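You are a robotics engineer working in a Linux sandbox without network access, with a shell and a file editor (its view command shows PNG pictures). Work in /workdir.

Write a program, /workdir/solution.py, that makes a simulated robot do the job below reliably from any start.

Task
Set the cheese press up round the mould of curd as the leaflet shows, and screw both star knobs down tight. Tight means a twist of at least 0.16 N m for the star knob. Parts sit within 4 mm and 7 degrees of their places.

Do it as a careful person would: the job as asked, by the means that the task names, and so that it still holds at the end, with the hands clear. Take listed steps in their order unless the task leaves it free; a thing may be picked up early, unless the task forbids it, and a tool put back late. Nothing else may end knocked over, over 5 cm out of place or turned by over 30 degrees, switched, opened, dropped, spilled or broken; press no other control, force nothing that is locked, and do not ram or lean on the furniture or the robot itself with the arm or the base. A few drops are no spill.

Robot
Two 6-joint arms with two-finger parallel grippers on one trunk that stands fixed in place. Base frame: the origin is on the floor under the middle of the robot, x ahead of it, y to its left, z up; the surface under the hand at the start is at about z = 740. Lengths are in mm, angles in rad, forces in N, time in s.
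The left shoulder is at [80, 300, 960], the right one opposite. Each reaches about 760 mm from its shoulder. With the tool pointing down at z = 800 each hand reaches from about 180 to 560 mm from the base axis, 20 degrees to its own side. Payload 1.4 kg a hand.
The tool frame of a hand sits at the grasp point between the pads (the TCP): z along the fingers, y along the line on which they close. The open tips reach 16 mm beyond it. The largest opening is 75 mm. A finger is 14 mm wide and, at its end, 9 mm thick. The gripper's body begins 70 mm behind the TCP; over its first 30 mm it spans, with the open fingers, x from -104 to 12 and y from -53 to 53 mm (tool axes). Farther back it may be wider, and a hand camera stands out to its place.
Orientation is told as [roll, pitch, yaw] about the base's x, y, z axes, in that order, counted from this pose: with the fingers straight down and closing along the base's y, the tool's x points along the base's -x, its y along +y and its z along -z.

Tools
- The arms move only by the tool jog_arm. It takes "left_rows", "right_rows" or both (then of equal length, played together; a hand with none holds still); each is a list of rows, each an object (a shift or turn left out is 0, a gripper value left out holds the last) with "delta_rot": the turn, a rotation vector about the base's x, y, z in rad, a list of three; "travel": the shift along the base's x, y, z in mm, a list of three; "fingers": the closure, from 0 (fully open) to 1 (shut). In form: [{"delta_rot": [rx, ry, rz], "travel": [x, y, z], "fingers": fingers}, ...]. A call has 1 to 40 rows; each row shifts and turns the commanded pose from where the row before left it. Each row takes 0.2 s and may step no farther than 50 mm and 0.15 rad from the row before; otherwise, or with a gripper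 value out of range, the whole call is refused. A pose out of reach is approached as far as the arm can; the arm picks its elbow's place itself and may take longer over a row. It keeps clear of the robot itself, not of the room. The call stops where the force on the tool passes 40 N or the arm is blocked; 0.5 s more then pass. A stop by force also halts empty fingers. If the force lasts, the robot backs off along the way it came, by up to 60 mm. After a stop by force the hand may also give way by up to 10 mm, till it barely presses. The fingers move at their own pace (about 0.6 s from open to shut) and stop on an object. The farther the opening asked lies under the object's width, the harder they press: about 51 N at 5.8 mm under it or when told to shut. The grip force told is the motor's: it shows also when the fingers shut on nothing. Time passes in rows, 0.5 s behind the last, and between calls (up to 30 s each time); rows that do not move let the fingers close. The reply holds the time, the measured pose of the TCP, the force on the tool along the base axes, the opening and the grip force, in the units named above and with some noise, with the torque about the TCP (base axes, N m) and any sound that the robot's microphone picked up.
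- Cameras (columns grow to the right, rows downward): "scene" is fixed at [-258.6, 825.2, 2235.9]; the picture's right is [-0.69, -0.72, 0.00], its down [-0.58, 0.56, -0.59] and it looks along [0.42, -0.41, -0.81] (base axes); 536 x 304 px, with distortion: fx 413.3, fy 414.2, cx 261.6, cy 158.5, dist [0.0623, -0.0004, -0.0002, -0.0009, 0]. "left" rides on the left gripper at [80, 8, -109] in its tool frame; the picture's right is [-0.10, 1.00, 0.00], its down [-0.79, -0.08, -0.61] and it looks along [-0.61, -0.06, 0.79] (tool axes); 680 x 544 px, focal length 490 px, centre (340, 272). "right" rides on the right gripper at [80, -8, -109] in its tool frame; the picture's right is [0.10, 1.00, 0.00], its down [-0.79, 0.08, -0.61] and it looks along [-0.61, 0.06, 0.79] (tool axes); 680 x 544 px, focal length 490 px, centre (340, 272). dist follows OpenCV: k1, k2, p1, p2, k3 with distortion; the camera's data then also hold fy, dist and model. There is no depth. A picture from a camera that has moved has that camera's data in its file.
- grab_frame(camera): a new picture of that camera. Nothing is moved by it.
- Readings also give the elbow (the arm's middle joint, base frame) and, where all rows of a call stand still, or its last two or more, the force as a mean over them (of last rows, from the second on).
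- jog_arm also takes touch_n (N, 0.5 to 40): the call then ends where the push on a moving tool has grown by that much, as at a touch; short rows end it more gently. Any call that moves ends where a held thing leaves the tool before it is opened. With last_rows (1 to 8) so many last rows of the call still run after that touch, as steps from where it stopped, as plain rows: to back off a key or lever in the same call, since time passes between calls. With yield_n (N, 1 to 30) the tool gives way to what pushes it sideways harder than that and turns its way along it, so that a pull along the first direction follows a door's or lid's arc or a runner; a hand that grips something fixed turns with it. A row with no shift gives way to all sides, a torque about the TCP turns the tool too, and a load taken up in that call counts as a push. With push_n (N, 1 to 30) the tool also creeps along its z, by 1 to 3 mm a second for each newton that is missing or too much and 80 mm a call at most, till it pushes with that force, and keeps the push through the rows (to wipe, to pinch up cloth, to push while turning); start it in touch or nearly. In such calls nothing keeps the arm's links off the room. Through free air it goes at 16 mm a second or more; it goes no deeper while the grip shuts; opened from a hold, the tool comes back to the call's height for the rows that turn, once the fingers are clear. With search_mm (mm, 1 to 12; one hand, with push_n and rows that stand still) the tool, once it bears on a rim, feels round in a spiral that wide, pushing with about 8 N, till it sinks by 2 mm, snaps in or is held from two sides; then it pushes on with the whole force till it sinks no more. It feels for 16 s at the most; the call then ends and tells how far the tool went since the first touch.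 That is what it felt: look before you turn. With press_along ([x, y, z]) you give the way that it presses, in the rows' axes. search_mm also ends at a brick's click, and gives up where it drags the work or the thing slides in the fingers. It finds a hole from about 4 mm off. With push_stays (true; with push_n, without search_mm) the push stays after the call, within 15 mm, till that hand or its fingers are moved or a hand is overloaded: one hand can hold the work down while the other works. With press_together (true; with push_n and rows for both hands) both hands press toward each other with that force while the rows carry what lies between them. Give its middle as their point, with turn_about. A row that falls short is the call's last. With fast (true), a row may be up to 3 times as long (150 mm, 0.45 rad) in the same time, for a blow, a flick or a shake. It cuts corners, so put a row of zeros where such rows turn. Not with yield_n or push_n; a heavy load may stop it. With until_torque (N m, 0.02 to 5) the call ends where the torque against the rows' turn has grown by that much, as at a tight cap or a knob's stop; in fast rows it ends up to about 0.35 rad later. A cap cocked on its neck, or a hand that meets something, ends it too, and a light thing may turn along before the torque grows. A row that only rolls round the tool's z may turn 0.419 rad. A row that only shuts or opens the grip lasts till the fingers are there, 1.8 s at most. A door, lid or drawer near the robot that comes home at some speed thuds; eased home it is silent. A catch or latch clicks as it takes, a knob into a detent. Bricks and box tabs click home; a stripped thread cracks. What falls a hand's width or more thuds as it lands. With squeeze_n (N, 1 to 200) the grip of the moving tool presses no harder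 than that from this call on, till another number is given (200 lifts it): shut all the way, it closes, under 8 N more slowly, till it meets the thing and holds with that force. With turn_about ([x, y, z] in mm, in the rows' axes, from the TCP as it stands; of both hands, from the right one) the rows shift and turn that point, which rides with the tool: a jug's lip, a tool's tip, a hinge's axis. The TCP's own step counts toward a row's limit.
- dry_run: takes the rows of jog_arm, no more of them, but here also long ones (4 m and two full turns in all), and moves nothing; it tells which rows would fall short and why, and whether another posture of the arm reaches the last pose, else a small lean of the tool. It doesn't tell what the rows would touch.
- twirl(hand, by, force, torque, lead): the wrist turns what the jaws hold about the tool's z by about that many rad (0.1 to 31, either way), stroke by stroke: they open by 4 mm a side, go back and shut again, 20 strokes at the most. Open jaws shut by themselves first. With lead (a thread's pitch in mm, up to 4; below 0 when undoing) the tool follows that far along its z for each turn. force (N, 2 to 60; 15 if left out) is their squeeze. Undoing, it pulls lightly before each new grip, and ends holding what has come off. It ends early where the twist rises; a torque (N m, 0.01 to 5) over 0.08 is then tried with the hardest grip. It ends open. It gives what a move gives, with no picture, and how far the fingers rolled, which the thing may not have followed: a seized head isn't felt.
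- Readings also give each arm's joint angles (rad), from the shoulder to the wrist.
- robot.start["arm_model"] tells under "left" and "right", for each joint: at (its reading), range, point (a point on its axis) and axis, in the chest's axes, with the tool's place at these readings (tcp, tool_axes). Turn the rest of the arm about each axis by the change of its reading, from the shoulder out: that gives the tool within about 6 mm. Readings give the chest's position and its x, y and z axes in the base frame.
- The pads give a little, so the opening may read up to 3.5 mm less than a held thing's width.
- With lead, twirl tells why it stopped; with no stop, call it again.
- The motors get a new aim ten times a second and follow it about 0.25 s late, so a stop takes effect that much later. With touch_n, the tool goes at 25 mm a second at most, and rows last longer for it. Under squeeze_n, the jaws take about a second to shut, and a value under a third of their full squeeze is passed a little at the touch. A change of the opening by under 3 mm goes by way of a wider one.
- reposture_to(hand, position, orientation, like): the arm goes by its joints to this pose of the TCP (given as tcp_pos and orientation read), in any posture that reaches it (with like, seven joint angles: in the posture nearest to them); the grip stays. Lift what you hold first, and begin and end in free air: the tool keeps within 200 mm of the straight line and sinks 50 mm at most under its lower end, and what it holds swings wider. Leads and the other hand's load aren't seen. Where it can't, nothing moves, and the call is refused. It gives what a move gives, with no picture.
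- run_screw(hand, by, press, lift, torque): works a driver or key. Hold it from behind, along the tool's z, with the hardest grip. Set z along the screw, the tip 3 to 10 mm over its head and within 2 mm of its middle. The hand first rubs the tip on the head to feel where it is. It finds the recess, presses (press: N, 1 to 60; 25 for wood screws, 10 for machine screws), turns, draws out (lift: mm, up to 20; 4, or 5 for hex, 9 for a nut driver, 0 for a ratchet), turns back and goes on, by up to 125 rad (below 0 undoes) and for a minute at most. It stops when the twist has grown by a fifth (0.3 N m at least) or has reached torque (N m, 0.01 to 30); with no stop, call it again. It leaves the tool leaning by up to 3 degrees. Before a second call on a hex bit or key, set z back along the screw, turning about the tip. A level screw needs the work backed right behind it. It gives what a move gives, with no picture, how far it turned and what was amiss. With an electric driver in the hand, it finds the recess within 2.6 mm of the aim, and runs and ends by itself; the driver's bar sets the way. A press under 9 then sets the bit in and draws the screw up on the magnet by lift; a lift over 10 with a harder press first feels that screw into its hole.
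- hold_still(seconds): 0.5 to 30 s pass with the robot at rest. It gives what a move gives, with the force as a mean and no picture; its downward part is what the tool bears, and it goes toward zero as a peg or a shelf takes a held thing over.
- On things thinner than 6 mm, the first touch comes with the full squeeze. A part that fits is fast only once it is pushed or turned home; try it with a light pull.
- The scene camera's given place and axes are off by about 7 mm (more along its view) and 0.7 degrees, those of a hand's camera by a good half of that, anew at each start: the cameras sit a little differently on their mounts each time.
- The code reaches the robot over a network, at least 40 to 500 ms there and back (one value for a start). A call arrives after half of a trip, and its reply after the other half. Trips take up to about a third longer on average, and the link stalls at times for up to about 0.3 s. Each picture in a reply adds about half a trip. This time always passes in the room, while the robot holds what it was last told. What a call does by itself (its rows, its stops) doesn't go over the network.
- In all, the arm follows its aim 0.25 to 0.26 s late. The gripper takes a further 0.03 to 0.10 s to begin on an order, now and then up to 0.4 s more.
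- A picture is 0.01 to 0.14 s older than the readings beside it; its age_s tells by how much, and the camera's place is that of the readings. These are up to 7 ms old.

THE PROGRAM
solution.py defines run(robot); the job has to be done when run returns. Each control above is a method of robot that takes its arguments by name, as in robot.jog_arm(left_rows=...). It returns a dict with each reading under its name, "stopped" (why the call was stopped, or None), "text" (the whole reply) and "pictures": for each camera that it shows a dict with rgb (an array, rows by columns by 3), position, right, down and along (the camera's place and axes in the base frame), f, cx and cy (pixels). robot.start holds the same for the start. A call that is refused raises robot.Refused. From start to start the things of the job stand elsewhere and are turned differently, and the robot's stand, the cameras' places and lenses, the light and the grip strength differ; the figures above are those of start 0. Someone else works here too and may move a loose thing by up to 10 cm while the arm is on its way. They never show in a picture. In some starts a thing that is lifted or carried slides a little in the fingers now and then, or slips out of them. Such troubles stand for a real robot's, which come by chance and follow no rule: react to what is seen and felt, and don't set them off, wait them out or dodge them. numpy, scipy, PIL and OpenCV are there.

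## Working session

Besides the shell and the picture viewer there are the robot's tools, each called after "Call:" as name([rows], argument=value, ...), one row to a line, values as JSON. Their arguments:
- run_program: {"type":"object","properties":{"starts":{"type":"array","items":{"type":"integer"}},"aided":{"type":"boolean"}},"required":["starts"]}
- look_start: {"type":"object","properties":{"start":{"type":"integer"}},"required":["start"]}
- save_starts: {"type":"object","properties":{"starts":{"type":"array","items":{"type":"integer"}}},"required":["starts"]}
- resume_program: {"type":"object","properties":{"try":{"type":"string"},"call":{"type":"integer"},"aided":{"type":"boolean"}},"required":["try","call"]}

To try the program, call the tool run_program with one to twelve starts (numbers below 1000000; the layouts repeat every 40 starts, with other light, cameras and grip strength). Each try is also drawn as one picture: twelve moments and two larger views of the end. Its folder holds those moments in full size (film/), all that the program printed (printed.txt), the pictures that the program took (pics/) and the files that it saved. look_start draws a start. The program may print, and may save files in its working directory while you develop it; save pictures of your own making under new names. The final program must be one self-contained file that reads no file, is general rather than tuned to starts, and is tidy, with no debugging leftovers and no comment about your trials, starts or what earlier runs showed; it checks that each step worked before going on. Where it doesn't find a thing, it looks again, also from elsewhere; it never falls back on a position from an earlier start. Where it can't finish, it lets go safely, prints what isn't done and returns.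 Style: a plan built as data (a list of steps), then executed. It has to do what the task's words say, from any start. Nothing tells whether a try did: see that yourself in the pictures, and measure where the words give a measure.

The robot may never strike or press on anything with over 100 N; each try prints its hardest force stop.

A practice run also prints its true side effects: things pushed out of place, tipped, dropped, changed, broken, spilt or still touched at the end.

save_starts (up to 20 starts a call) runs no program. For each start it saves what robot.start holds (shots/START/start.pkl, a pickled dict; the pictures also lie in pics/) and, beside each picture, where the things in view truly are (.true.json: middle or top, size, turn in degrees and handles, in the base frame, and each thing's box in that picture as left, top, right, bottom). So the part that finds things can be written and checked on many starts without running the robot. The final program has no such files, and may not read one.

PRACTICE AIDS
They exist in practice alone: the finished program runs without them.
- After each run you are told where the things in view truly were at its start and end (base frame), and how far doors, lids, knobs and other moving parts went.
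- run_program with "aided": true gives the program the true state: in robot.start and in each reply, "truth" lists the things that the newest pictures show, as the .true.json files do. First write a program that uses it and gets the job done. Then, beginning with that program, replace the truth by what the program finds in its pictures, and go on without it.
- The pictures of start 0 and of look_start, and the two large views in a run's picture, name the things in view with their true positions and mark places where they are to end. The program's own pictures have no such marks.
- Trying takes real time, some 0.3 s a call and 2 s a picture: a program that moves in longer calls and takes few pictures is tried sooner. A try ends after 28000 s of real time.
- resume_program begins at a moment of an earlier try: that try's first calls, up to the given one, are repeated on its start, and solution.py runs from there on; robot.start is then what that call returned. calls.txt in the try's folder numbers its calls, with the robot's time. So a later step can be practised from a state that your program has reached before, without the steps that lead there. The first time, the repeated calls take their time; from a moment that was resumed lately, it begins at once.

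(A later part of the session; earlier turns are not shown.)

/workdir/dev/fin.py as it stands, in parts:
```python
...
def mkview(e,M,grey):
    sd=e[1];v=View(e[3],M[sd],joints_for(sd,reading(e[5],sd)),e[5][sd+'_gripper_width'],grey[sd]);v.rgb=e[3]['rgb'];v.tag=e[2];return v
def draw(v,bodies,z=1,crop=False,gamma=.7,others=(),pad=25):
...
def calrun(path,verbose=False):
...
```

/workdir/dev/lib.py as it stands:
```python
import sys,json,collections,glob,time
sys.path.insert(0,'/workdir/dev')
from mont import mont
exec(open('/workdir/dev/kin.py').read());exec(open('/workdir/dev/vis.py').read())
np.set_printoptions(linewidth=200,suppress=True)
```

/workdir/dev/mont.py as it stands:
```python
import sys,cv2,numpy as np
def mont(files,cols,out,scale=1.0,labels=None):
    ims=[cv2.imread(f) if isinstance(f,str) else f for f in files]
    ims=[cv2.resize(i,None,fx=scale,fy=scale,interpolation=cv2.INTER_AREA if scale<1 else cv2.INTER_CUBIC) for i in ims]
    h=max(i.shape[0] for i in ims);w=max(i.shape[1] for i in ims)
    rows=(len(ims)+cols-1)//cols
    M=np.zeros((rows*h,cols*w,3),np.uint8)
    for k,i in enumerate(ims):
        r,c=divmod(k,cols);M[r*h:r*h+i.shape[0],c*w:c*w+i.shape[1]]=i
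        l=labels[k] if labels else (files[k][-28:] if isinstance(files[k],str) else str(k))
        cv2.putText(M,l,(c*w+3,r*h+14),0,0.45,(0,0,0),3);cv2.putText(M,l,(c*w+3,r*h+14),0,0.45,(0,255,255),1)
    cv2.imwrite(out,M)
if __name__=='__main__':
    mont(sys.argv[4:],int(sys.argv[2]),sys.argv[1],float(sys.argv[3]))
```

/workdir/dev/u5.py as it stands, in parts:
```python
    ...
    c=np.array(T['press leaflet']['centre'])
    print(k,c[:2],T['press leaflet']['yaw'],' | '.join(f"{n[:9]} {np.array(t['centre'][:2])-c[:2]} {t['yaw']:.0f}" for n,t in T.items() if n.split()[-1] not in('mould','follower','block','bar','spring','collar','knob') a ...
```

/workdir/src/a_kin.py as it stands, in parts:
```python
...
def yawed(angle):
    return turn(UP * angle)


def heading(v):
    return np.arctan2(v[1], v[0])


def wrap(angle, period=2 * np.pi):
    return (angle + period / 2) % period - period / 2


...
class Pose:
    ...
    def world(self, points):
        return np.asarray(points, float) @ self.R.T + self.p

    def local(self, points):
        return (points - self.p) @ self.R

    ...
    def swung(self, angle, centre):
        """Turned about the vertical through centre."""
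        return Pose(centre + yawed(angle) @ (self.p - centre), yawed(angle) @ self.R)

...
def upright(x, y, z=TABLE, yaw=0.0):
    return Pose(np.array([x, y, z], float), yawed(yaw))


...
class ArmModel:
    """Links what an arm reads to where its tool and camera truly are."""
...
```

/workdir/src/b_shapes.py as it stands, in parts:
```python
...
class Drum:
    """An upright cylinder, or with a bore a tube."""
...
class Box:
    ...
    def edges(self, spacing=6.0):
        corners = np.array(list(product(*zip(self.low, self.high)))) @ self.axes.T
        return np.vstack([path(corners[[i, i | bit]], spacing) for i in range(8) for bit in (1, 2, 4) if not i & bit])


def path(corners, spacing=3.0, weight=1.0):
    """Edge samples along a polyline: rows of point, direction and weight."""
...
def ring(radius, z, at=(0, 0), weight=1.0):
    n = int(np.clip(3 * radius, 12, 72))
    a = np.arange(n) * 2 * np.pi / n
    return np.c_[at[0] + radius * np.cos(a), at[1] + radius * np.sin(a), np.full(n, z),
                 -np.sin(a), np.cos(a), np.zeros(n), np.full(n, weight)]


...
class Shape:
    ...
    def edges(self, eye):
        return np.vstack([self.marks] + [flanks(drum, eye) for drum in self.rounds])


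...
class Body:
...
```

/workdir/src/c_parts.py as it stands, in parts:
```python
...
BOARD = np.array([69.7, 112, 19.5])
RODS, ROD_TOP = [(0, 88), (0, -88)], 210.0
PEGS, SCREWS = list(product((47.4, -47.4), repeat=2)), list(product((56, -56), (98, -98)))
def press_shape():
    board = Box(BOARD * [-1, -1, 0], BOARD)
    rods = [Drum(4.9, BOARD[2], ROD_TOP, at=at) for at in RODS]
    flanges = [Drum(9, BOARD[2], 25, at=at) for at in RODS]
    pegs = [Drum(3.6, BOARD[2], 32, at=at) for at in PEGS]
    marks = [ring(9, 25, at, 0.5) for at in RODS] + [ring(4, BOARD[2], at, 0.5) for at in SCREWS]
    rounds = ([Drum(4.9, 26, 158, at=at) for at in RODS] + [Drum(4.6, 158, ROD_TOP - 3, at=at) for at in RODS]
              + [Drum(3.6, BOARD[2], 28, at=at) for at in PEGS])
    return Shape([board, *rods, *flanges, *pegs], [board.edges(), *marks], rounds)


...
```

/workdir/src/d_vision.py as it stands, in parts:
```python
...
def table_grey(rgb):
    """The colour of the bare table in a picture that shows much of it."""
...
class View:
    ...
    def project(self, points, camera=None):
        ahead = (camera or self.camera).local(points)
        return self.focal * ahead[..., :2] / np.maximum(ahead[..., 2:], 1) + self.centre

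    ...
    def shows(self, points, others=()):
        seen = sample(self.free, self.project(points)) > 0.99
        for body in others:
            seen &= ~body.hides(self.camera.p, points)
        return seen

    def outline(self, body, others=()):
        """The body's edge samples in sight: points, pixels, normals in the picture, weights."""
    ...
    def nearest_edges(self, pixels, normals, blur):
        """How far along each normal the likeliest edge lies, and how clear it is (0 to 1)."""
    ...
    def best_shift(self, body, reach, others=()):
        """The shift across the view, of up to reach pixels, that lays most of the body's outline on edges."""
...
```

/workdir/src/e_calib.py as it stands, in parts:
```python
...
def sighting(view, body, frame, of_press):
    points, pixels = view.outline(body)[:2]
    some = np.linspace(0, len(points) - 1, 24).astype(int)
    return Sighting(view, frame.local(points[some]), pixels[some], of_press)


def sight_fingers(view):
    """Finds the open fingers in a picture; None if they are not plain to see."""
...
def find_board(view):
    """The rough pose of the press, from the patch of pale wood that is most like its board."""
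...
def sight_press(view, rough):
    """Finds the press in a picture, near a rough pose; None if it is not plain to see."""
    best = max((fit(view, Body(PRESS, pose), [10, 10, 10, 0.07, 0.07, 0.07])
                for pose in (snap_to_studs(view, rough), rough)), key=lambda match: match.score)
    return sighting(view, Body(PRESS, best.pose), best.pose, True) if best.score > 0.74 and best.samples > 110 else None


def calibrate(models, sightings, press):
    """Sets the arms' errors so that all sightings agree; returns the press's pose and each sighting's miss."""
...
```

View /workdir/dev/m17.png

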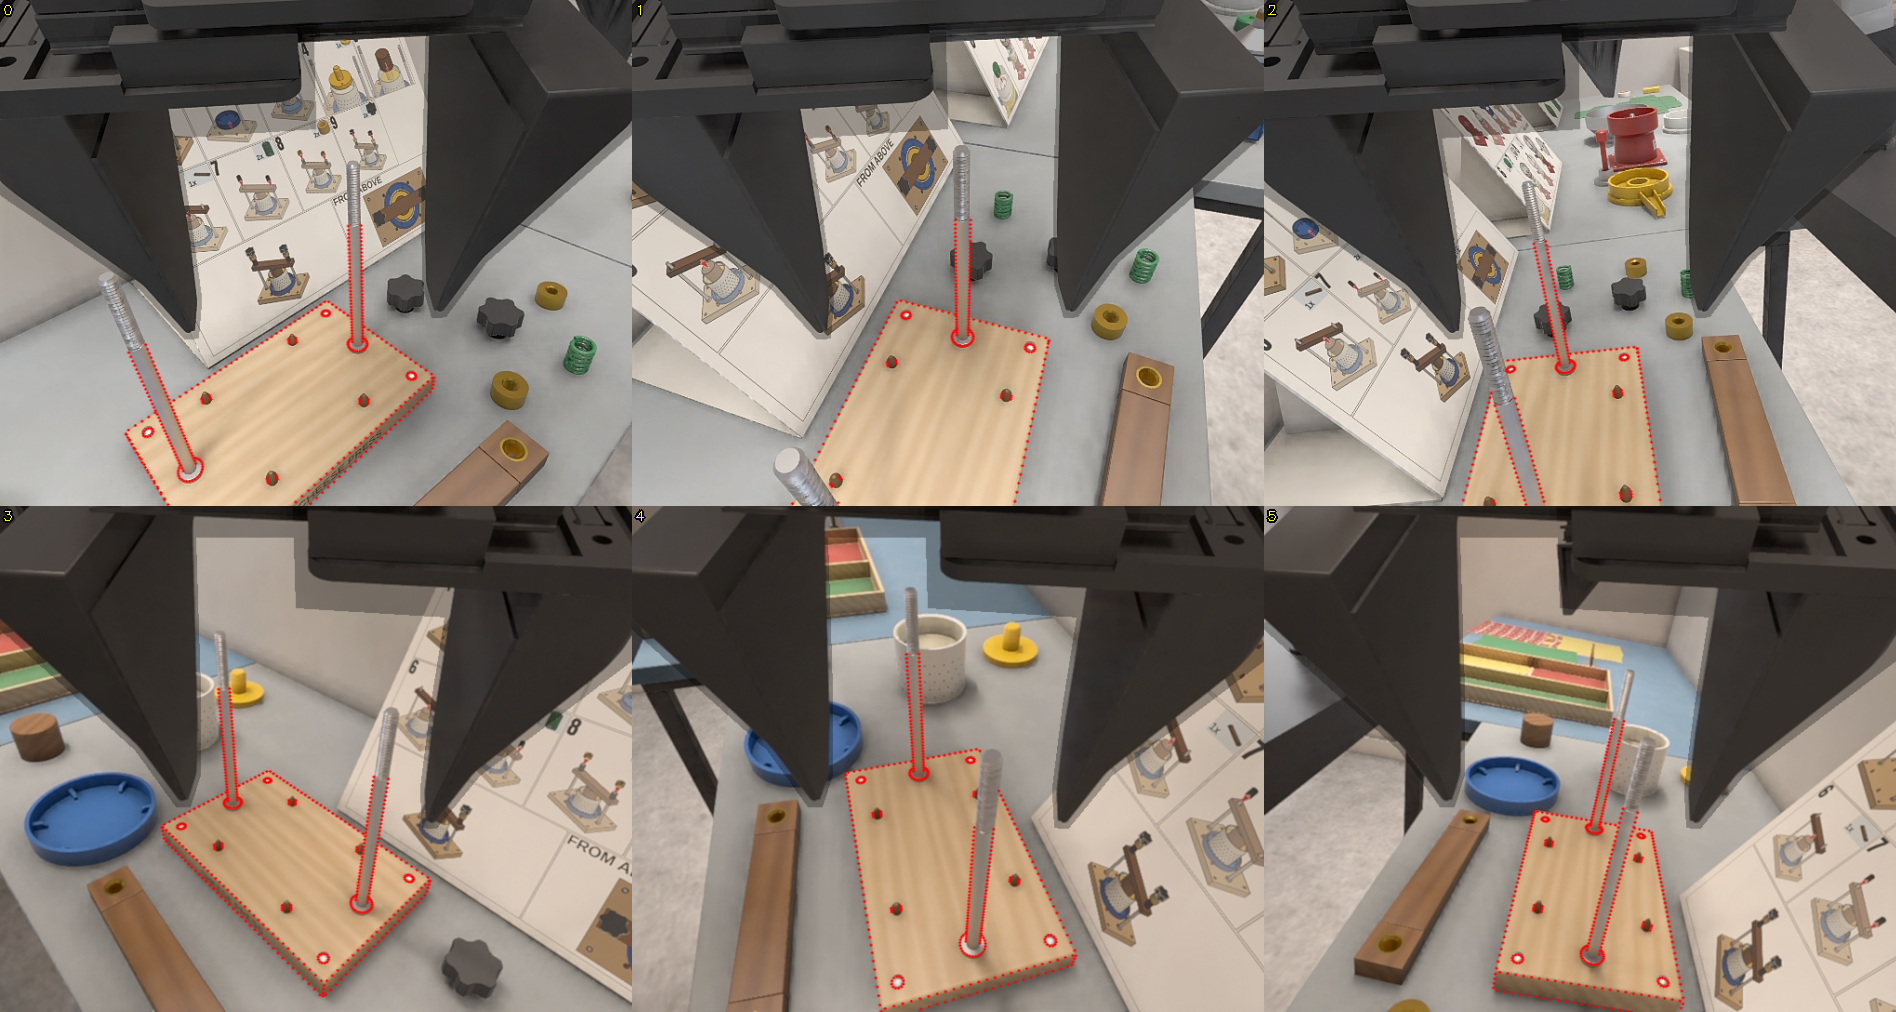

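```bash
cd /workdir; python - <<'E'
import re
s=open('src/c_parts.py').read()
s=s.replace("""    rods = [Drum(4.9, BOARD[2], ROD_TOP, at=at) for at in RODS]
""","""    rods = [drum for at in RODS for drum in (Drum(4.9, 25, 158, at=at), Drum(4.6, 158, ROD_TOP, at=at))]
""")
s=s.replace("""    rounds = ([Drum(4.9, 26, 158, at=at) for at in RODS] + [Drum(4.6, 158, ROD_TOP - 3, at=at) for at in RODS]
              + [Drum(3.6, BOARD[2], 28, at=at) for at in PEGS])
""","""    rounds = rods + [Drum(3.6, BOARD[2], 28, at=at) for at in PEGS]
""")
open('src/c_parts.py','w').write(s)
E
cat > dev/shp.py <<'E'
def star(r,d,z):
    a=np.arange(37)*10*DEG;rr=r-d*(1-np.cos(6*a))/2
    return path(np.c_[rr*np.cos(a),rr*np.sin(a),0*a+z],9)
def s_tray(R,b,h,f,ri,rh):
    w=Drum(R,0,h,b);ribs=[Box((ri,-1.5,f),(b,1.5,rh),yawed(k*60*DEG)) for k in range(6)]
    return Shape([w,Drum(R,0,f),*ribs],[ring(R,h),ring(b,h),ring(R,0),ring(b,f)]+[r.edges(4) for r in ribs],[w])
def s_mould(R,b,h,c):
    w=Drum(R,0,h,b);return Shape([w,Drum(R,0,c)],[ring(R,h),ring(b,h),ring(R,0),ring(b,c)],[w])
def s_foll(R,t,r,r2,h2):
    d,s=Drum(R,0,t),Drum(r,t,h2);return Shape([d,s,Drum(r2,t,46)],[ring(R,t),ring(R,0),ring(r,t),ring(r2,46)],[d,s])
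def s_block(R,h):
    d=Drum(R,0,h);return Shape([d],[ring(R,h),ring(R,0)],[d])
def s_bar(a,b,h,r1,r2):
    x=Box((-a,-b,0),(a,b,h));return Shape([x],[x.edges()]+[ring(r,h,at) for at in RODS for r in (r1,r2)])
def s_spring(R,b,z1,z0,z2):
    d=Drum(R,z0,z1,b);return Shape([d],[ring(R,z1),ring(R,z0),ring(b,z2)],[d])
def s_collar(R,h,b):
    d=Drum(R,0,h,b);return Shape([d],[ring(R,h),ring(R,0),ring(b,h)],[d])
def s_knob(r,d,h0,h,rh):
    hub=Drum(rh,0,h0);return Shape([hub,Drum(r-d,h0,h)],[star(r,d,h),star(r,d,h0),ring(rh,0)],[hub,Drum(r-.5,h0,h)])
SH={'tray':(s_tray,[62,58.5,22,3.5,45.5,12]),'mould':(s_mould,[44,40.3,78,60]),'follower':(s_foll,[39,9,10,8,43]),'block':(s_block,[26,42]),'bar':(s_bar,[18,106,18,9.5,8]),
 'spring':(s_spring,[11,8,30,2,31]),'collar':(s_collar,[14.5,16,7.3]),'knob':(s_knob,[20.5,4,13,28,11])}
def tune(fn,s,obs,its=4):
    s=np.array(s,float);s0=s.copy();K=len(s)
    for it in range(its):
        Hs=np.zeros((K,K));gs=np.zeros(K)
        for o in obs:
            v=o[0];m=fit(v,Body(fn(*s),o[1]),[3,3,.7,.004,.004,.1],blurs=(2.5,1.5,1));o[1]=m.pose;o[2]=m.score
            if m.score<.4: continue
            b=Body(fn(*s),m.pose);eye=b.pose.local(v.camera.p);E=b.shape.edges(eye);ok=v.shows(b.pose.world(E[:,:3]),[b]);P,uv,n,w=v.outline(b);D,c=v.nearest_edges(uv,n,2.5 if it<2 else 1.2)
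            w=w*c/(1+(D/(2 if it<2 else 1))**2)**2;cols=[]
            for k in range(K):
                Q=fn(*(s+1e-4*np.eye(K)[k])).edges(eye)
                if len(Q)!=len(E): Q=2*E-fn(*(s-1e-4*np.eye(K)[k])).edges(eye)
                cols.append(((v.project(b.pose.world(Q[ok,:3]))-uv)*n).sum(1)*1e4)
            for k in range(3): cols.append(((v.project(P+1e-4*np.eye(3)[k])-uv)*n).sum(1)*1e4)
            A=np.array(cols).T;Hf=A.T@(A*w[:,None]);Hf[K+2,K+2]+=4;g=A.T@(w*D);G=Hf[:K,K:]@np.linalg.inv(Hf[K:,K:]+1e-3*np.eye(3));Hs+=Hf[:K,:K]-G@Hf[K:,:K];gs+=g[:K]-G@g[K:]
        s=s+np.linalg.solve(Hs+4*np.eye(K),gs)
    return s
E
cat > dev/u7.py <<'E'
from fin import *
exec(open('dev/shp.py').read())
OB={k:[] for k in SH}
for st in (23,17):
    L,P,M,grey,press,S=calrun(f'runs/007_start{st}/log.pkl');print(press.p)
    V=[mkview(e,M,grey) for e in P if not(e[2]=='finger' and e[5][e[1]+'_gripper_width']<70)]
    for t in L[0][1]:
        k=t['name'].split()[-1]
        if k not in SH: continue
        sh=SH[k][0](*SH[k][1]);D=[]
        for v in V:
            p0=upright(*t['centre'][:2],yaw=t['yaw']*DEG+(np.pi/2 if k=='bar' else 0));b=Body(sh,p0)
            if len(v.outline(b)[0])<.3*len(sh.marks) or np.linalg.norm(v.camera.p-p0.p)>450: continue
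            m=max((fit(v,Body(sh,p0.swung(a*DEG,p0.p)),[10,10,1.5,.004,.004,.1],start=v.best_shift(b,30)) for a in ((0,15,30,45) if k in('knob','tray') else (0,))),key=lambda m:m.score)
            if m.score>.45: OB[k].append([v,m.pose,m.score]);D.append(f"{v.model.side[0]}{(m.pose.p-p0.p).round(1)}{m.score:.2f}"+(f" {wrap(heading(m.pose.R[:,0])/DEG-t['yaw'],60):.0f}" if k in('knob','tray') else ''))
        print(st,k,t['centre'][:2],*D[:6])
    for v in V: v.hsv=None
ims=[]
for k,(fn,s) in SH.items():
    s=tune(fn,s,OB[k]);print(k,s,[round(o[2],2) for o in OB[k]])
    for o in sorted(OB[k],key=lambda o:np.linalg.norm(o[0].camera.p-o[1].p))[:2]: ims.append(draw(o[0],[Body(fn(*s),o[1])],crop=470,pad=10))
mont(ims,4,'dev/m1.png')
E
python dev/u7.py; python - <<'E'
import pickle
for k in (23,17,1,3,21):
    d=pickle.load(open(f'/workdir/shots/{k}/start.pkl','rb'));print(d['chest position'],d['chest axes'],d['left_elbow'])
E
```

```text
[418.42  34.09 740.  ]
23 tray [308.0, 260.0] l[21.2 -7.9 -0.4]0.53 -1
23 mould [465.0, 254.0] l[ 17.8 -11.7   0.4]0.53 l[ 15.3 -10.1   0.6]0.45
23 follower [590.0, 278.0]
23 block [342.0, 384.0]
23 bar [276.0, 68.0] l[15.6 -6.5 -0. ]0.74 l[16.2 -8.8  0.2]0.75 r[15.2 -7.5 -0.3]0.76 r[15.7 -6.7 -0.5]0.73 r[14.2 -2.3 -0.3]0.71
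23 spring [221.0, -87.0] l[10.2 -2.1 -0.1]0.59 l[12.3 -4.1  0.1]0.53 r[ 8.3 -1.   0.1]0.49
23 collar [335.0, -283.0] r[ -3.  -10.2  -0.2]0.96 r[ 0.  -9.  -0.3]0.58
23 spring [247.0, -246.0] r[-3.3 -4.8 -0. ]0.67
23 collar [432.0, -244.0] r[ -1.3 -12.5  -0.3]0.54
23 knob [383.0, -157.0] l[  7.  -10.4   0.3]0.76 -1 l[ 7.5 -9.7  0.5]0.73 -1 r[ -0.2 -14.5  -0.2]0.64 -2 r[ 8.  -9.9  0.3]0.74 -2 r[  1.7 -13.9  -0.4]0.53 -1
23 knob [403.0, -318.0] r[ -5.1 -12.1   0. ]0.82 -1 r[ -2.7 -10.7  -0.2]0.60 1
[441.96  48.24 740.  ]
17 tray [346.0, 228.0] l[-15.9   3.6  -0.8]0.78 0 l[-11.4   2.3  -0.7]0.77 0
17 mould [508.0, 314.0] l[-12.5   4.6  -1.5]0.69 l[-11.7   4.4  -1.4]0.57
17 follower [635.0, 360.0] l[-11.9   5.   -0.7]0.48
17 block [355.0, 404.0] l[-15.9   4.5  -0.2]0.88
17 bar [309.0, 32.0] l[-11.4   3.3  -0.3]0.93 l[-11.    2.3  -0.2]0.90 l[-10.1   3.4  -0.3]0.76 l[-10.    2.4  -0.3]0.81 l[-9.3  8.8 -0.4]0.53 r[-11.3   2.   -0.2]0.64
17 spring [309.0, -180.0]
17 collar [368.0, -249.0] r[-14.   -2.5  -0.2]0.77 r[-9.5  1.8 -1. ]0.80 r[-7.   4.  -0.8]0.90
17 spring [463.0, -232.0] r[-14.8  -3.1  -0.3]0.51 r[-10.3   0.5  -0.4]0.50 r[-9.   4.2 -0.4]0.65
17 collar [335.0, -109.0] l[-10.8   2.2  -0.2]0.92 l[-10.5   0.4  -0.2]0.88 r[-15.8  -5.4  -0.2]0.80
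17 knob [473.0, -135.0] l[-12.7   3.8  -0.2]0.79 -0 l[-9.8  0.5 -0.4]0.68 -0 r[-11.5   2.4  -0.2]0.60 0 r[-12.1   3.1  -0.1]0.76 -0 r[-12.9   2.2  -0.2]0.69 -0 r[-11.6  -0.   -0.4]0.57 -1
17 knob [383.0, -171.0] l[-11.6   3.5  -0.2]0.53 0 l[-9.5  0.2 -0.2]0.77 0 r[-15.8  -4.7  -0.2]0.73 -0 r[-10.4   2.3  -0.2]0.76 -0 r[-11.3   0.6  -0.3]0.59 0 r[-7.6  4.2 -0.6]0.67 -0
17 tray [288.0, 702.0]
tray [62.22 58.19 20.88  3.98 45.29 11.29] [0.82, 0.89, 0.85]
mould [44.17 40.52 76.61 58.35] [0.56, 0.45, 0.66, 0.59]
follower [38.65  9.84 11.62  7.56 43.  ] [0.7]
block [25.75 41.98] [0.91]
bar [ 17.67 105.72  17.41   9.67   7.81] [0.77, 0.93, 0.79, 0.73, 0.81, 0.96, 0.95, 0.81, 0.91, 0.76, 0.73, 0.76]
spring [10.28  7.73 30.2   2.48 31.14] [0.7, 0.63, 0.79, 0.74, 0.55, 0.6, 0.64]
collar [14.27 15.64  6.83] [0.96, 0.88, 0.84, 0.9, 0.86, 0.89, 0.96, 0.88, 0.85]
knob [21.05  4.77 12.13 27.81 10.62] [0.81, 0.87, 0.65, 0.82, 0.63, 0.86, 0.81, 0.85, 0.7, 0.58, 0.81, 0.62, 0.81, 0.79, 0.79, 0.88, 0.65, 0.85, 0.61, 0.63]
[0.0, 0.2, 960.0] [[1.0, 0.0, 0.0], [0.0, 1.0, 0.0], [0.0, 0.0, 1.0]] [199.4, 298.9, 1196.5]
[0.1, 0.0, 960.1] [[1.0, 0.0, 0.0], [0.0, 1.0, 0.0], [0.0, 0.0, 1.0]] [201.9, 297.8, 1196.2]
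[0.0, -0.0, 960.0] [[1.0, 0.0, 0.0], [0.0, 1.0, 0.0], [0.0, 0.0, 1.0]] [200.2, 299.5, 1196.1]
[-0.0, -0.0, 960.0] [[1.0, 0.0, 0.0], [0.0, 1.0, 0.0], [0.0, 0.0, 1.0]] [200.7, 300.6, 1197.0]
[0.1, 0.1, 960.1] [[1.0, 0.0, 0.0], [0.0, 1.0, 0.0], [0.0, 0.0, 1.0]] [199.8, 296.8, 1195.4]
```

View /workdir/dev/m1.png

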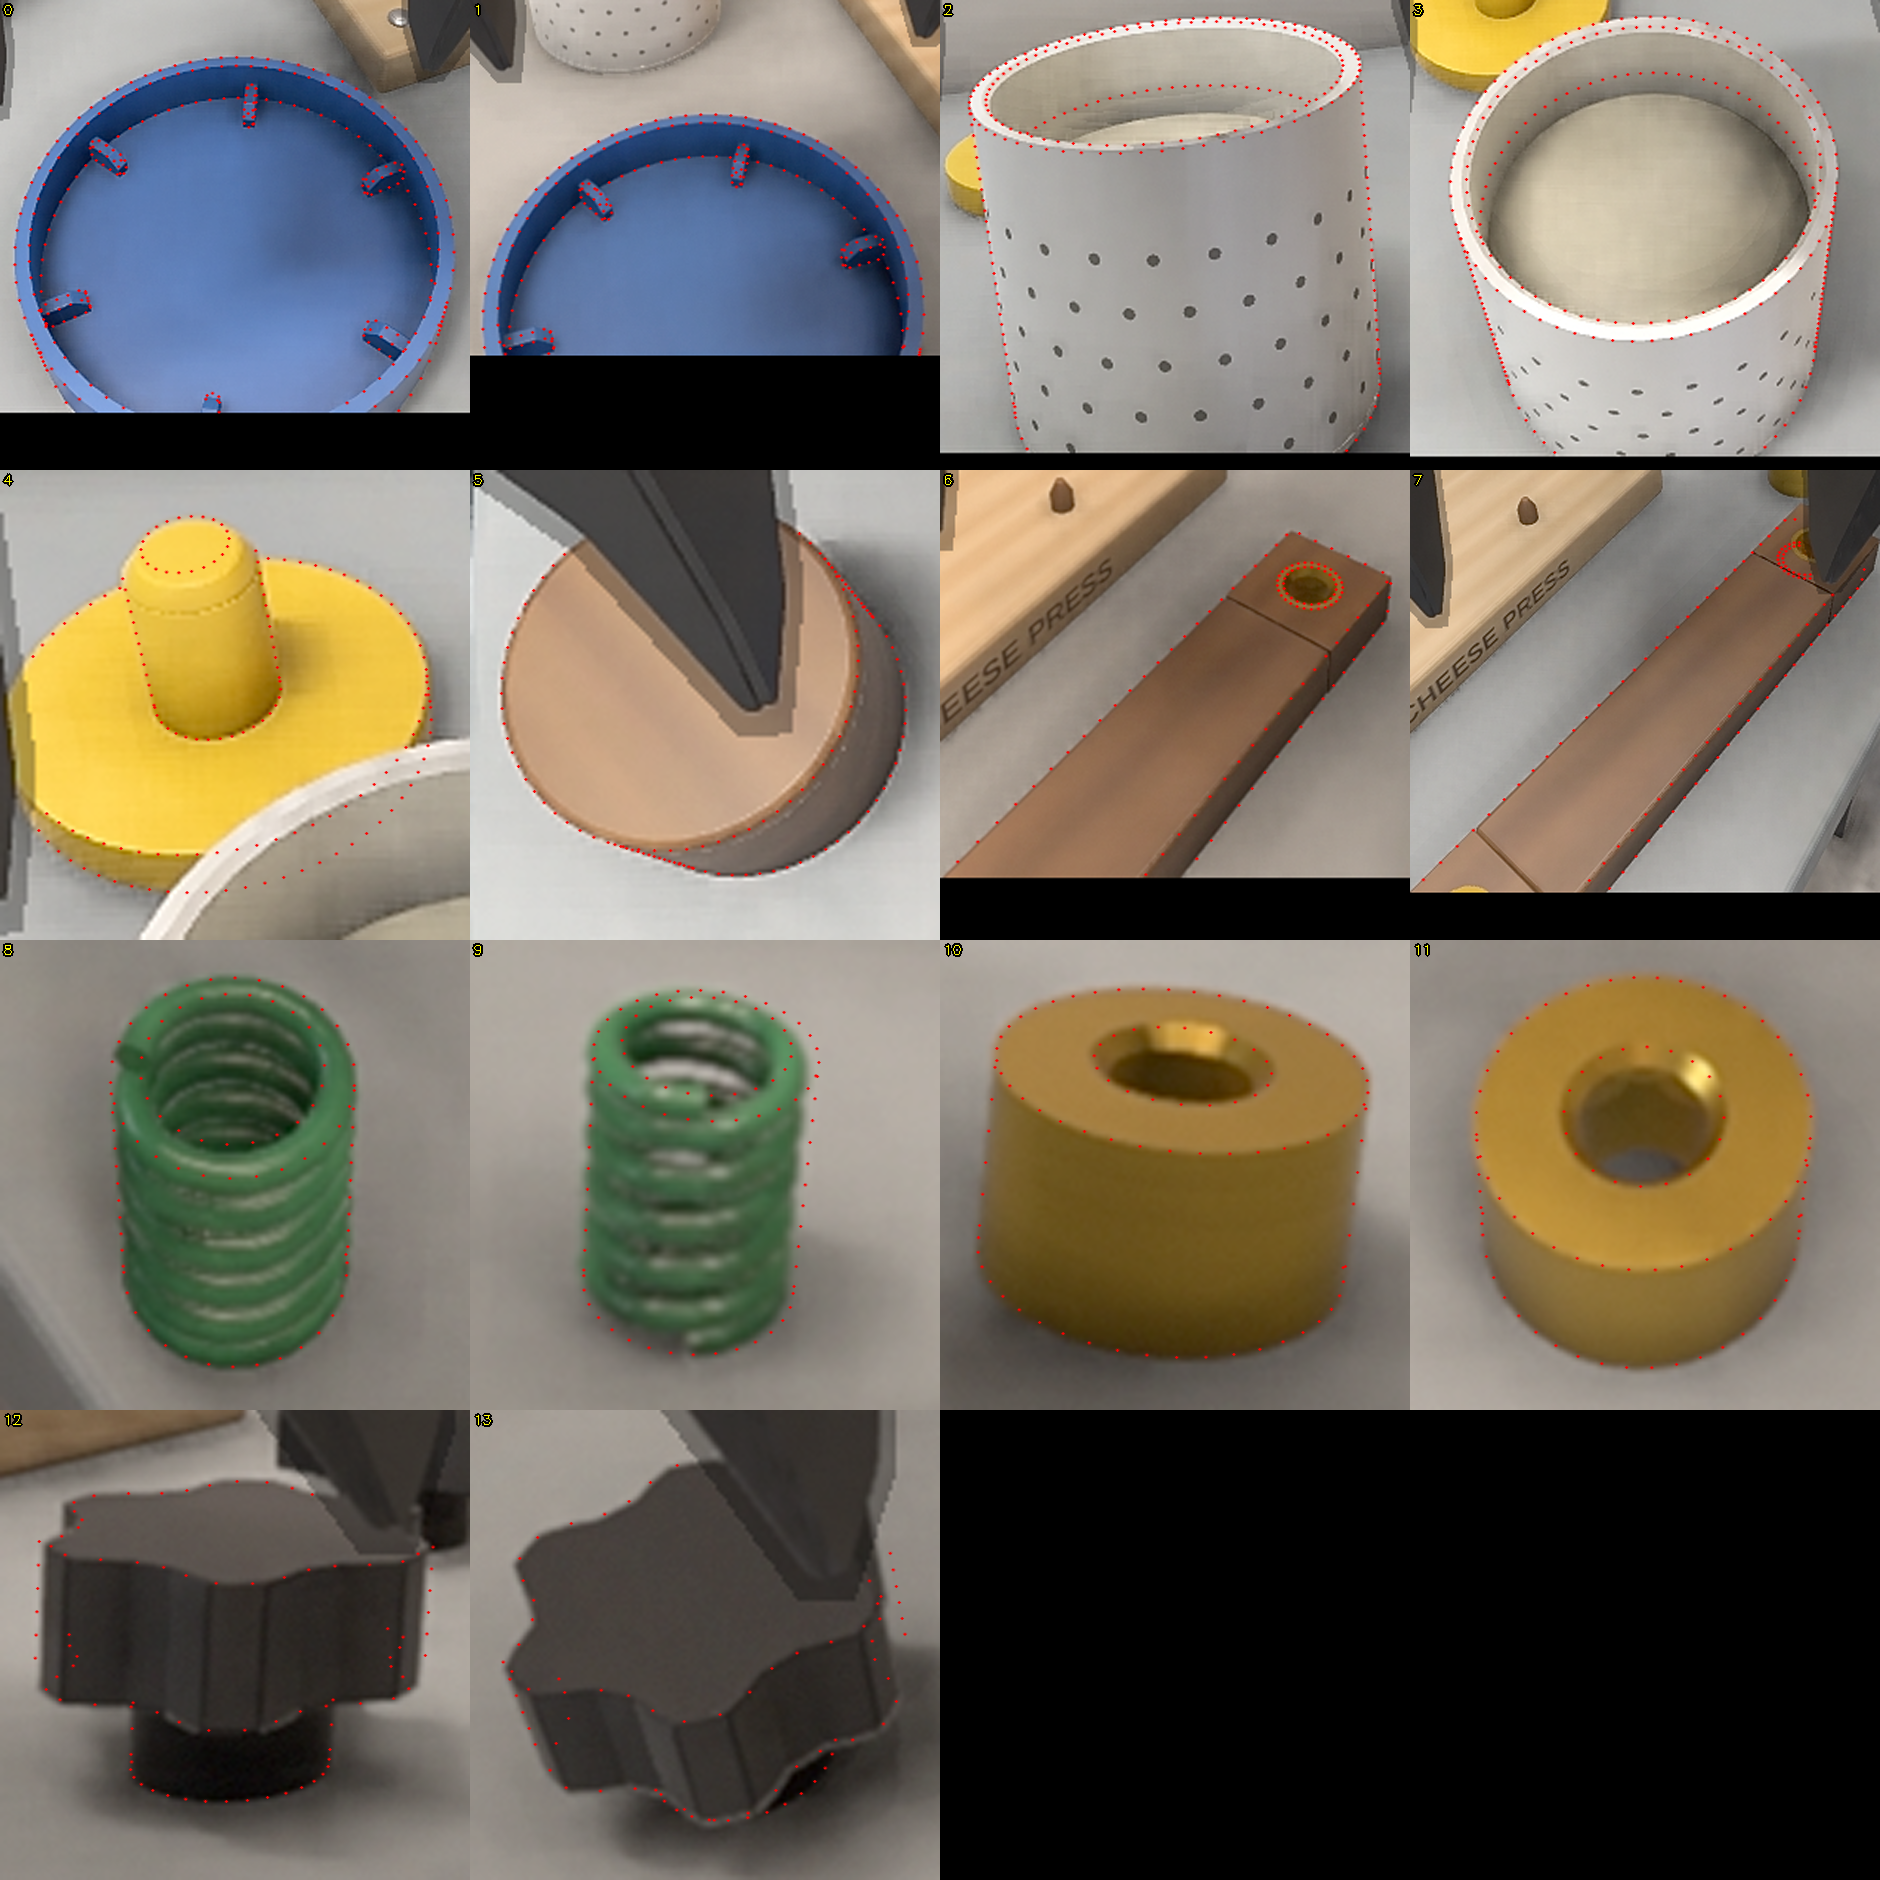

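```bash
cd /workdir; cat dev/t14.py; cat > dev/u8.py <<'E'
from fin import *
import json
exec(open('dev/shp.py').read())
SHP={'tray':s_tray(62,58.2,21.5,4,45.3,11.3),'mould':s_mould(44,40.3,77.5,51),'follower':s_foll(38.7,10,10,7.6,43),'block':s_block(25.8,42),'bar':s_bar(17.8,105.8,17.7,9.7,7.8),'collar':s_collar(14.3,15.8,6.9),'knob':s_knob(21,4.8,12,28,10.7)}
OUT={}
for st,path in ((1,'006_start1'),(3,'006_start3'),(17,'007_start17'),(23,'007_start23')):
    L=pickle.load(open(f'runs/{path}/log.pkl','rb'));P=[e for e in L if e[0]=='pic'];M={s:ArmModel(s) for s in SIDES};S=[];press=None
    d=pickle.load(open(f'shots/{st}/start.pkl','rb'));T={}
    for f in glob.glob(f'shots/{st}/**/*.true.json',recursive=True):
        j=json.load(open(f));j=j if isinstance(j,list) else j.get('things',j)
        for t in j:T[(t['name'],tuple(t['centre']))]=t
    grey={s:table_grey(d['pictures'][s]['rgb']) for s in SIDES};V=[]
    for sd in SIDES:
        v=mkview(('pic',sd,'f',d['pictures'][sd],0,d),M,grey) if st<10 else mkview([e for e in P if e[1]==sd][0],M,grey)
        S.append(sight_fingers(v));calibrate(list(M.values()),S,press or upright(0,0));v.hsv=v.tones=v.free=v.rgb=None
        for k,e in enumerate([e for e in P if e[1]==sd and e[2]=='cal']):
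            v=mkview(e,M,grey);r=find_board(v);s=sight_press(v,r) if r else None
            if s: S.append(s)
            if s and k in(0,2,4): press,ms=calibrate(list(M.values()),S,press or r)
            v.hsv=v.tones=v.free=v.rgb=None
    press,ms=calibrate(list(M.values()),S,press);print(st,press.p,ms)
    for m in M.values(): print(m.errors*np.r_[[1/DEG]*6,1,1,1,[1/DEG]*3,1,1,1])
    O=[(s.view.model.side,s.view.joints,s.points,s.pixels,'press' if s.of_press else 'finger') for s in S]
    for e in P:
        if e[2]=='hand' or e[5][e[1]+'_gripper_width']<70: continue
        v=mkview(e,M,grey)
        for t in T.values():
            k=t['name'].split()[-1]
            if k not in SHP or t['name']=='linen tray' or t['name']=='tap block': continue
            sh=SHP[k];p0=upright(*t['centre'][:2],yaw=t['yaw']*DEG+(np.pi/2 if k=='bar' else 0));b=Body(sh,p0)
            if len(v.outline(b)[0])<.4*len(sh.marks) or np.linalg.norm(v.camera.p-p0.p)>500: continue
            m=fit(v,b,[10,10,3,.004,.004,.02],start=v.best_shift(b,36))
            if m.score>.72: s=sighting(v,Body(sh,m.pose),m.pose,True);O.append((e[1],v.joints,p0.world(s.points),s.pixels,k))
    OUT[st]=(O,press.p,heading(press.R[:,0]),{k:m.errors for k,m in M.items()});print(len(O))
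pickle.dump(OUT,open('dev/obs.pkl','wb'))
E
time python dev/u8.py
```

```text
from lib import *
from scipy.optimize import least_squares
D=pickle.load(open('dev/pnp.pkl','rb'))
def grav(K,q):
    p,R,P,A=K.fk(q,True)
    coms=[(1.25,(P[1]+P[2])/2,1),(0.85,(P[2]+P[3])/2,2),(0.46,(P[3]+P[4])/2,3),(0.36,P[5],4),(0.7,p+R@[-44,0,-90],5)]
    return np.array([sum(m*9.81e-3*np.cross(c-P[i],-UP)@A[i] for m,c,j in coms if j>=i) for i in range(6)])
for st in (3,1):
  start=pickle.load(open(f'shots/{st}/start.pkl','rb'))
  LOG=pickle.load(open(f'runs/006_start{st}/log.pkl','rb'))
  for sd in ('left','right'):
    K=Kin(start,sd);rows=[d for d in D if d[0]==st and d[1]==sd and d[7]>.76];data=[]
    seq=[(e[4]['t'],np.array(e[4][sd+'_joint angles'])[J]) for e in LOG if e[0]=='jog']
    for _,_,r,t0,C0,bp,bR,sc in rows:
        q=np.array(r[sd+'_joint angles'])[J];p,R=K.fk(q);mt,mC=mount0(sd)
        q,_=K.ik(t0-C0@mC.T@mt,C0@mC.T,q)
        dr=np.zeros(6)
        prev=None
        for t,qq in seq:
            if t>r['t']:break
            if prev is not None: dr=np.clip(dr+(qq-prev)/0.01,-1,1)
            prev=qq
        data.append((q,grav(K,q),bR.T@(t0-bp),bR.T@C0,dr))
    for name,use in (('off',[1,0,0,0,0]),('off+mount',[1,1,0,0,0]),('+grav',[1,1,1,0,0]),('+dir',[1,1,1,1,0]),('+base',[1,1,1,0,1])):
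        sig=np.r_[[1e3,1e3,5,1],np.full(6,.05)*use[0],np.r_[4,4,4,.007,.007,.007]*use[1],np.r_[.001,.005,.005,.02,.02,.02]*use[2],np.full(6,.01)*use[3],np.full(2,.02)*use[4]]
        def res(u,raw=False):
            x=u*sig;o=[]
            for q,g,tc,Cc,dr in data:
                p,R=K.fk(q+x[4:10]+x[16:22]*g+x[22:28]*dr);B=rv([x[28],x[29],0]);p=B@(p-K.pt[0])+K.pt[0];R=B@R
                t=p+R@(mt+x[10:13]);C=R@rv(x[13:16])@mC;Rb=Rz(x[3]);pb=np.array([x[0]+480,x[1]+50,x[2]+740])
                E=(Rb@Cc)@C.T;pe=t+E.T@(pb+UP*60-(pb+Rb@tc))-pb-UP*60
                o.append(np.r_[pe,np.degrees(logr(E)),(pb+Rb@tc)-t])
            o=np.array(o)
            return o if raw else np.r_[(o[:,:6]/[.7,.7,.7,.2,.2,.2]).ravel(),u]
        s=least_squares(res,np.zeros(30));x=s.x*sig;o=res(s.x,True)
        print(st,sd,len(data),'%-10s'%name,'rms',np.sqrt((o**2).mean(0)).round(2))
        if name in('+dir',):print('   press',x[:3].round(1),np.degrees(x[3]).round(2),'off',np.degrees(x[4:10]).round(2),'mount',x[10:13].round(1),np.degrees(x[13:16]).round(2),'\n   comp',(x[16:22]*1e3).round(1),'dir',np.degrees(x[22:28]).round(2),'tau',np.mean([d[1] for d in data],0).round(1),np.std([d[1] for d in data],0).round(1))
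1 [553.18 -15.88 740.  ] [0.48 0.68 1.54 1.45 0.68 0.42 1.14 0.24 0.7  0.58 1.16 0.98 0.66 2.12 0.19 1.68 1.36 1.73 0.88 0.37 2.47 0.29 0.79 1.56 0.38 1.13 0.98 0.77 2.15 1.49 1.09 0.61 1.5  0.89 1.72 0.73 1.54 1.9 ]
[ 0.64 -0.47 -0.45 -1.03 -0.59  4.41  3.3   0.38 -2.76 -0.22 -0.19 -0.07 -1.23 -0.24 -1.48]
[-0.49 -0.13 -0.1   1.13  1.24 -4.52  3.63  2.58  7.26 -0.11  0.28  0.04  1.23  0.24  0.83]
101
3 [438.02 101.12 740.  ] [0.64 0.82 1.42 1.49 0.48 1.17 1.2  0.89 1.35 1.69 0.83 0.53 0.88 0.78 0.76 1.88 0.79 1.05 0.94 0.39 1.41 0.7  0.93 1.12 1.02 1.04 1.52 0.92 1.95 0.2  1.35 0.69 0.4  0.27 1.05 0.92 0.87 0.78]
[-0.88 -0.41  0.46  4.04  0.43  1.42  5.76 -3.24 -7.86 -0.52 -0.04 -0.08  1.56  0.5  -2.78]
[ 0.63 -0.08 -0.8   2.76 -0.04  1.54  3.14 -2.68 -2.68 -0.26 -0.3  -0.14 -1.56 -0.5  -3.9 ]
101
17 [440.56  49.38 740.  ] [0.82 1.21 1.33 3.6  1.44 1.38 0.37 0.68 1.26 0.83 0.69 0.87]
[ 0.4  -0.33  0.    3.09  1.51 -1.11 -5.9  -2.97 -0.7  -0.7   0.25 -0.49  0.22 -0.35 -0.45]
[ 0.65 -0.53  0.49  1.31 -0.58 -4.2  -1.58 -1.94  1.76  0.34  0.21  0.21 -0.22  0.35 -0.47]
37
23 [418.16  34.38 740.  ] [0.3  1.01 1.13 0.61 1.64 0.43 0.27 1.17 0.87 0.84 0.78]
[ 2.05 -0.35 -0.96 -5.71 -0.23 -0.98 -7.29  1.6  -1.23 -0.06  0.16 -0.15 -2.97  1.83  0.16]
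[-2.58 -0.08 -0.21  0.47 -1.59  2.53 -0.73  0.53 -2.18  0.16 -0.28  0.26  2.97 -1.83 -0.14]
26
real	1m41.511s
user	1m51.516s
sys	0m3.213s
```

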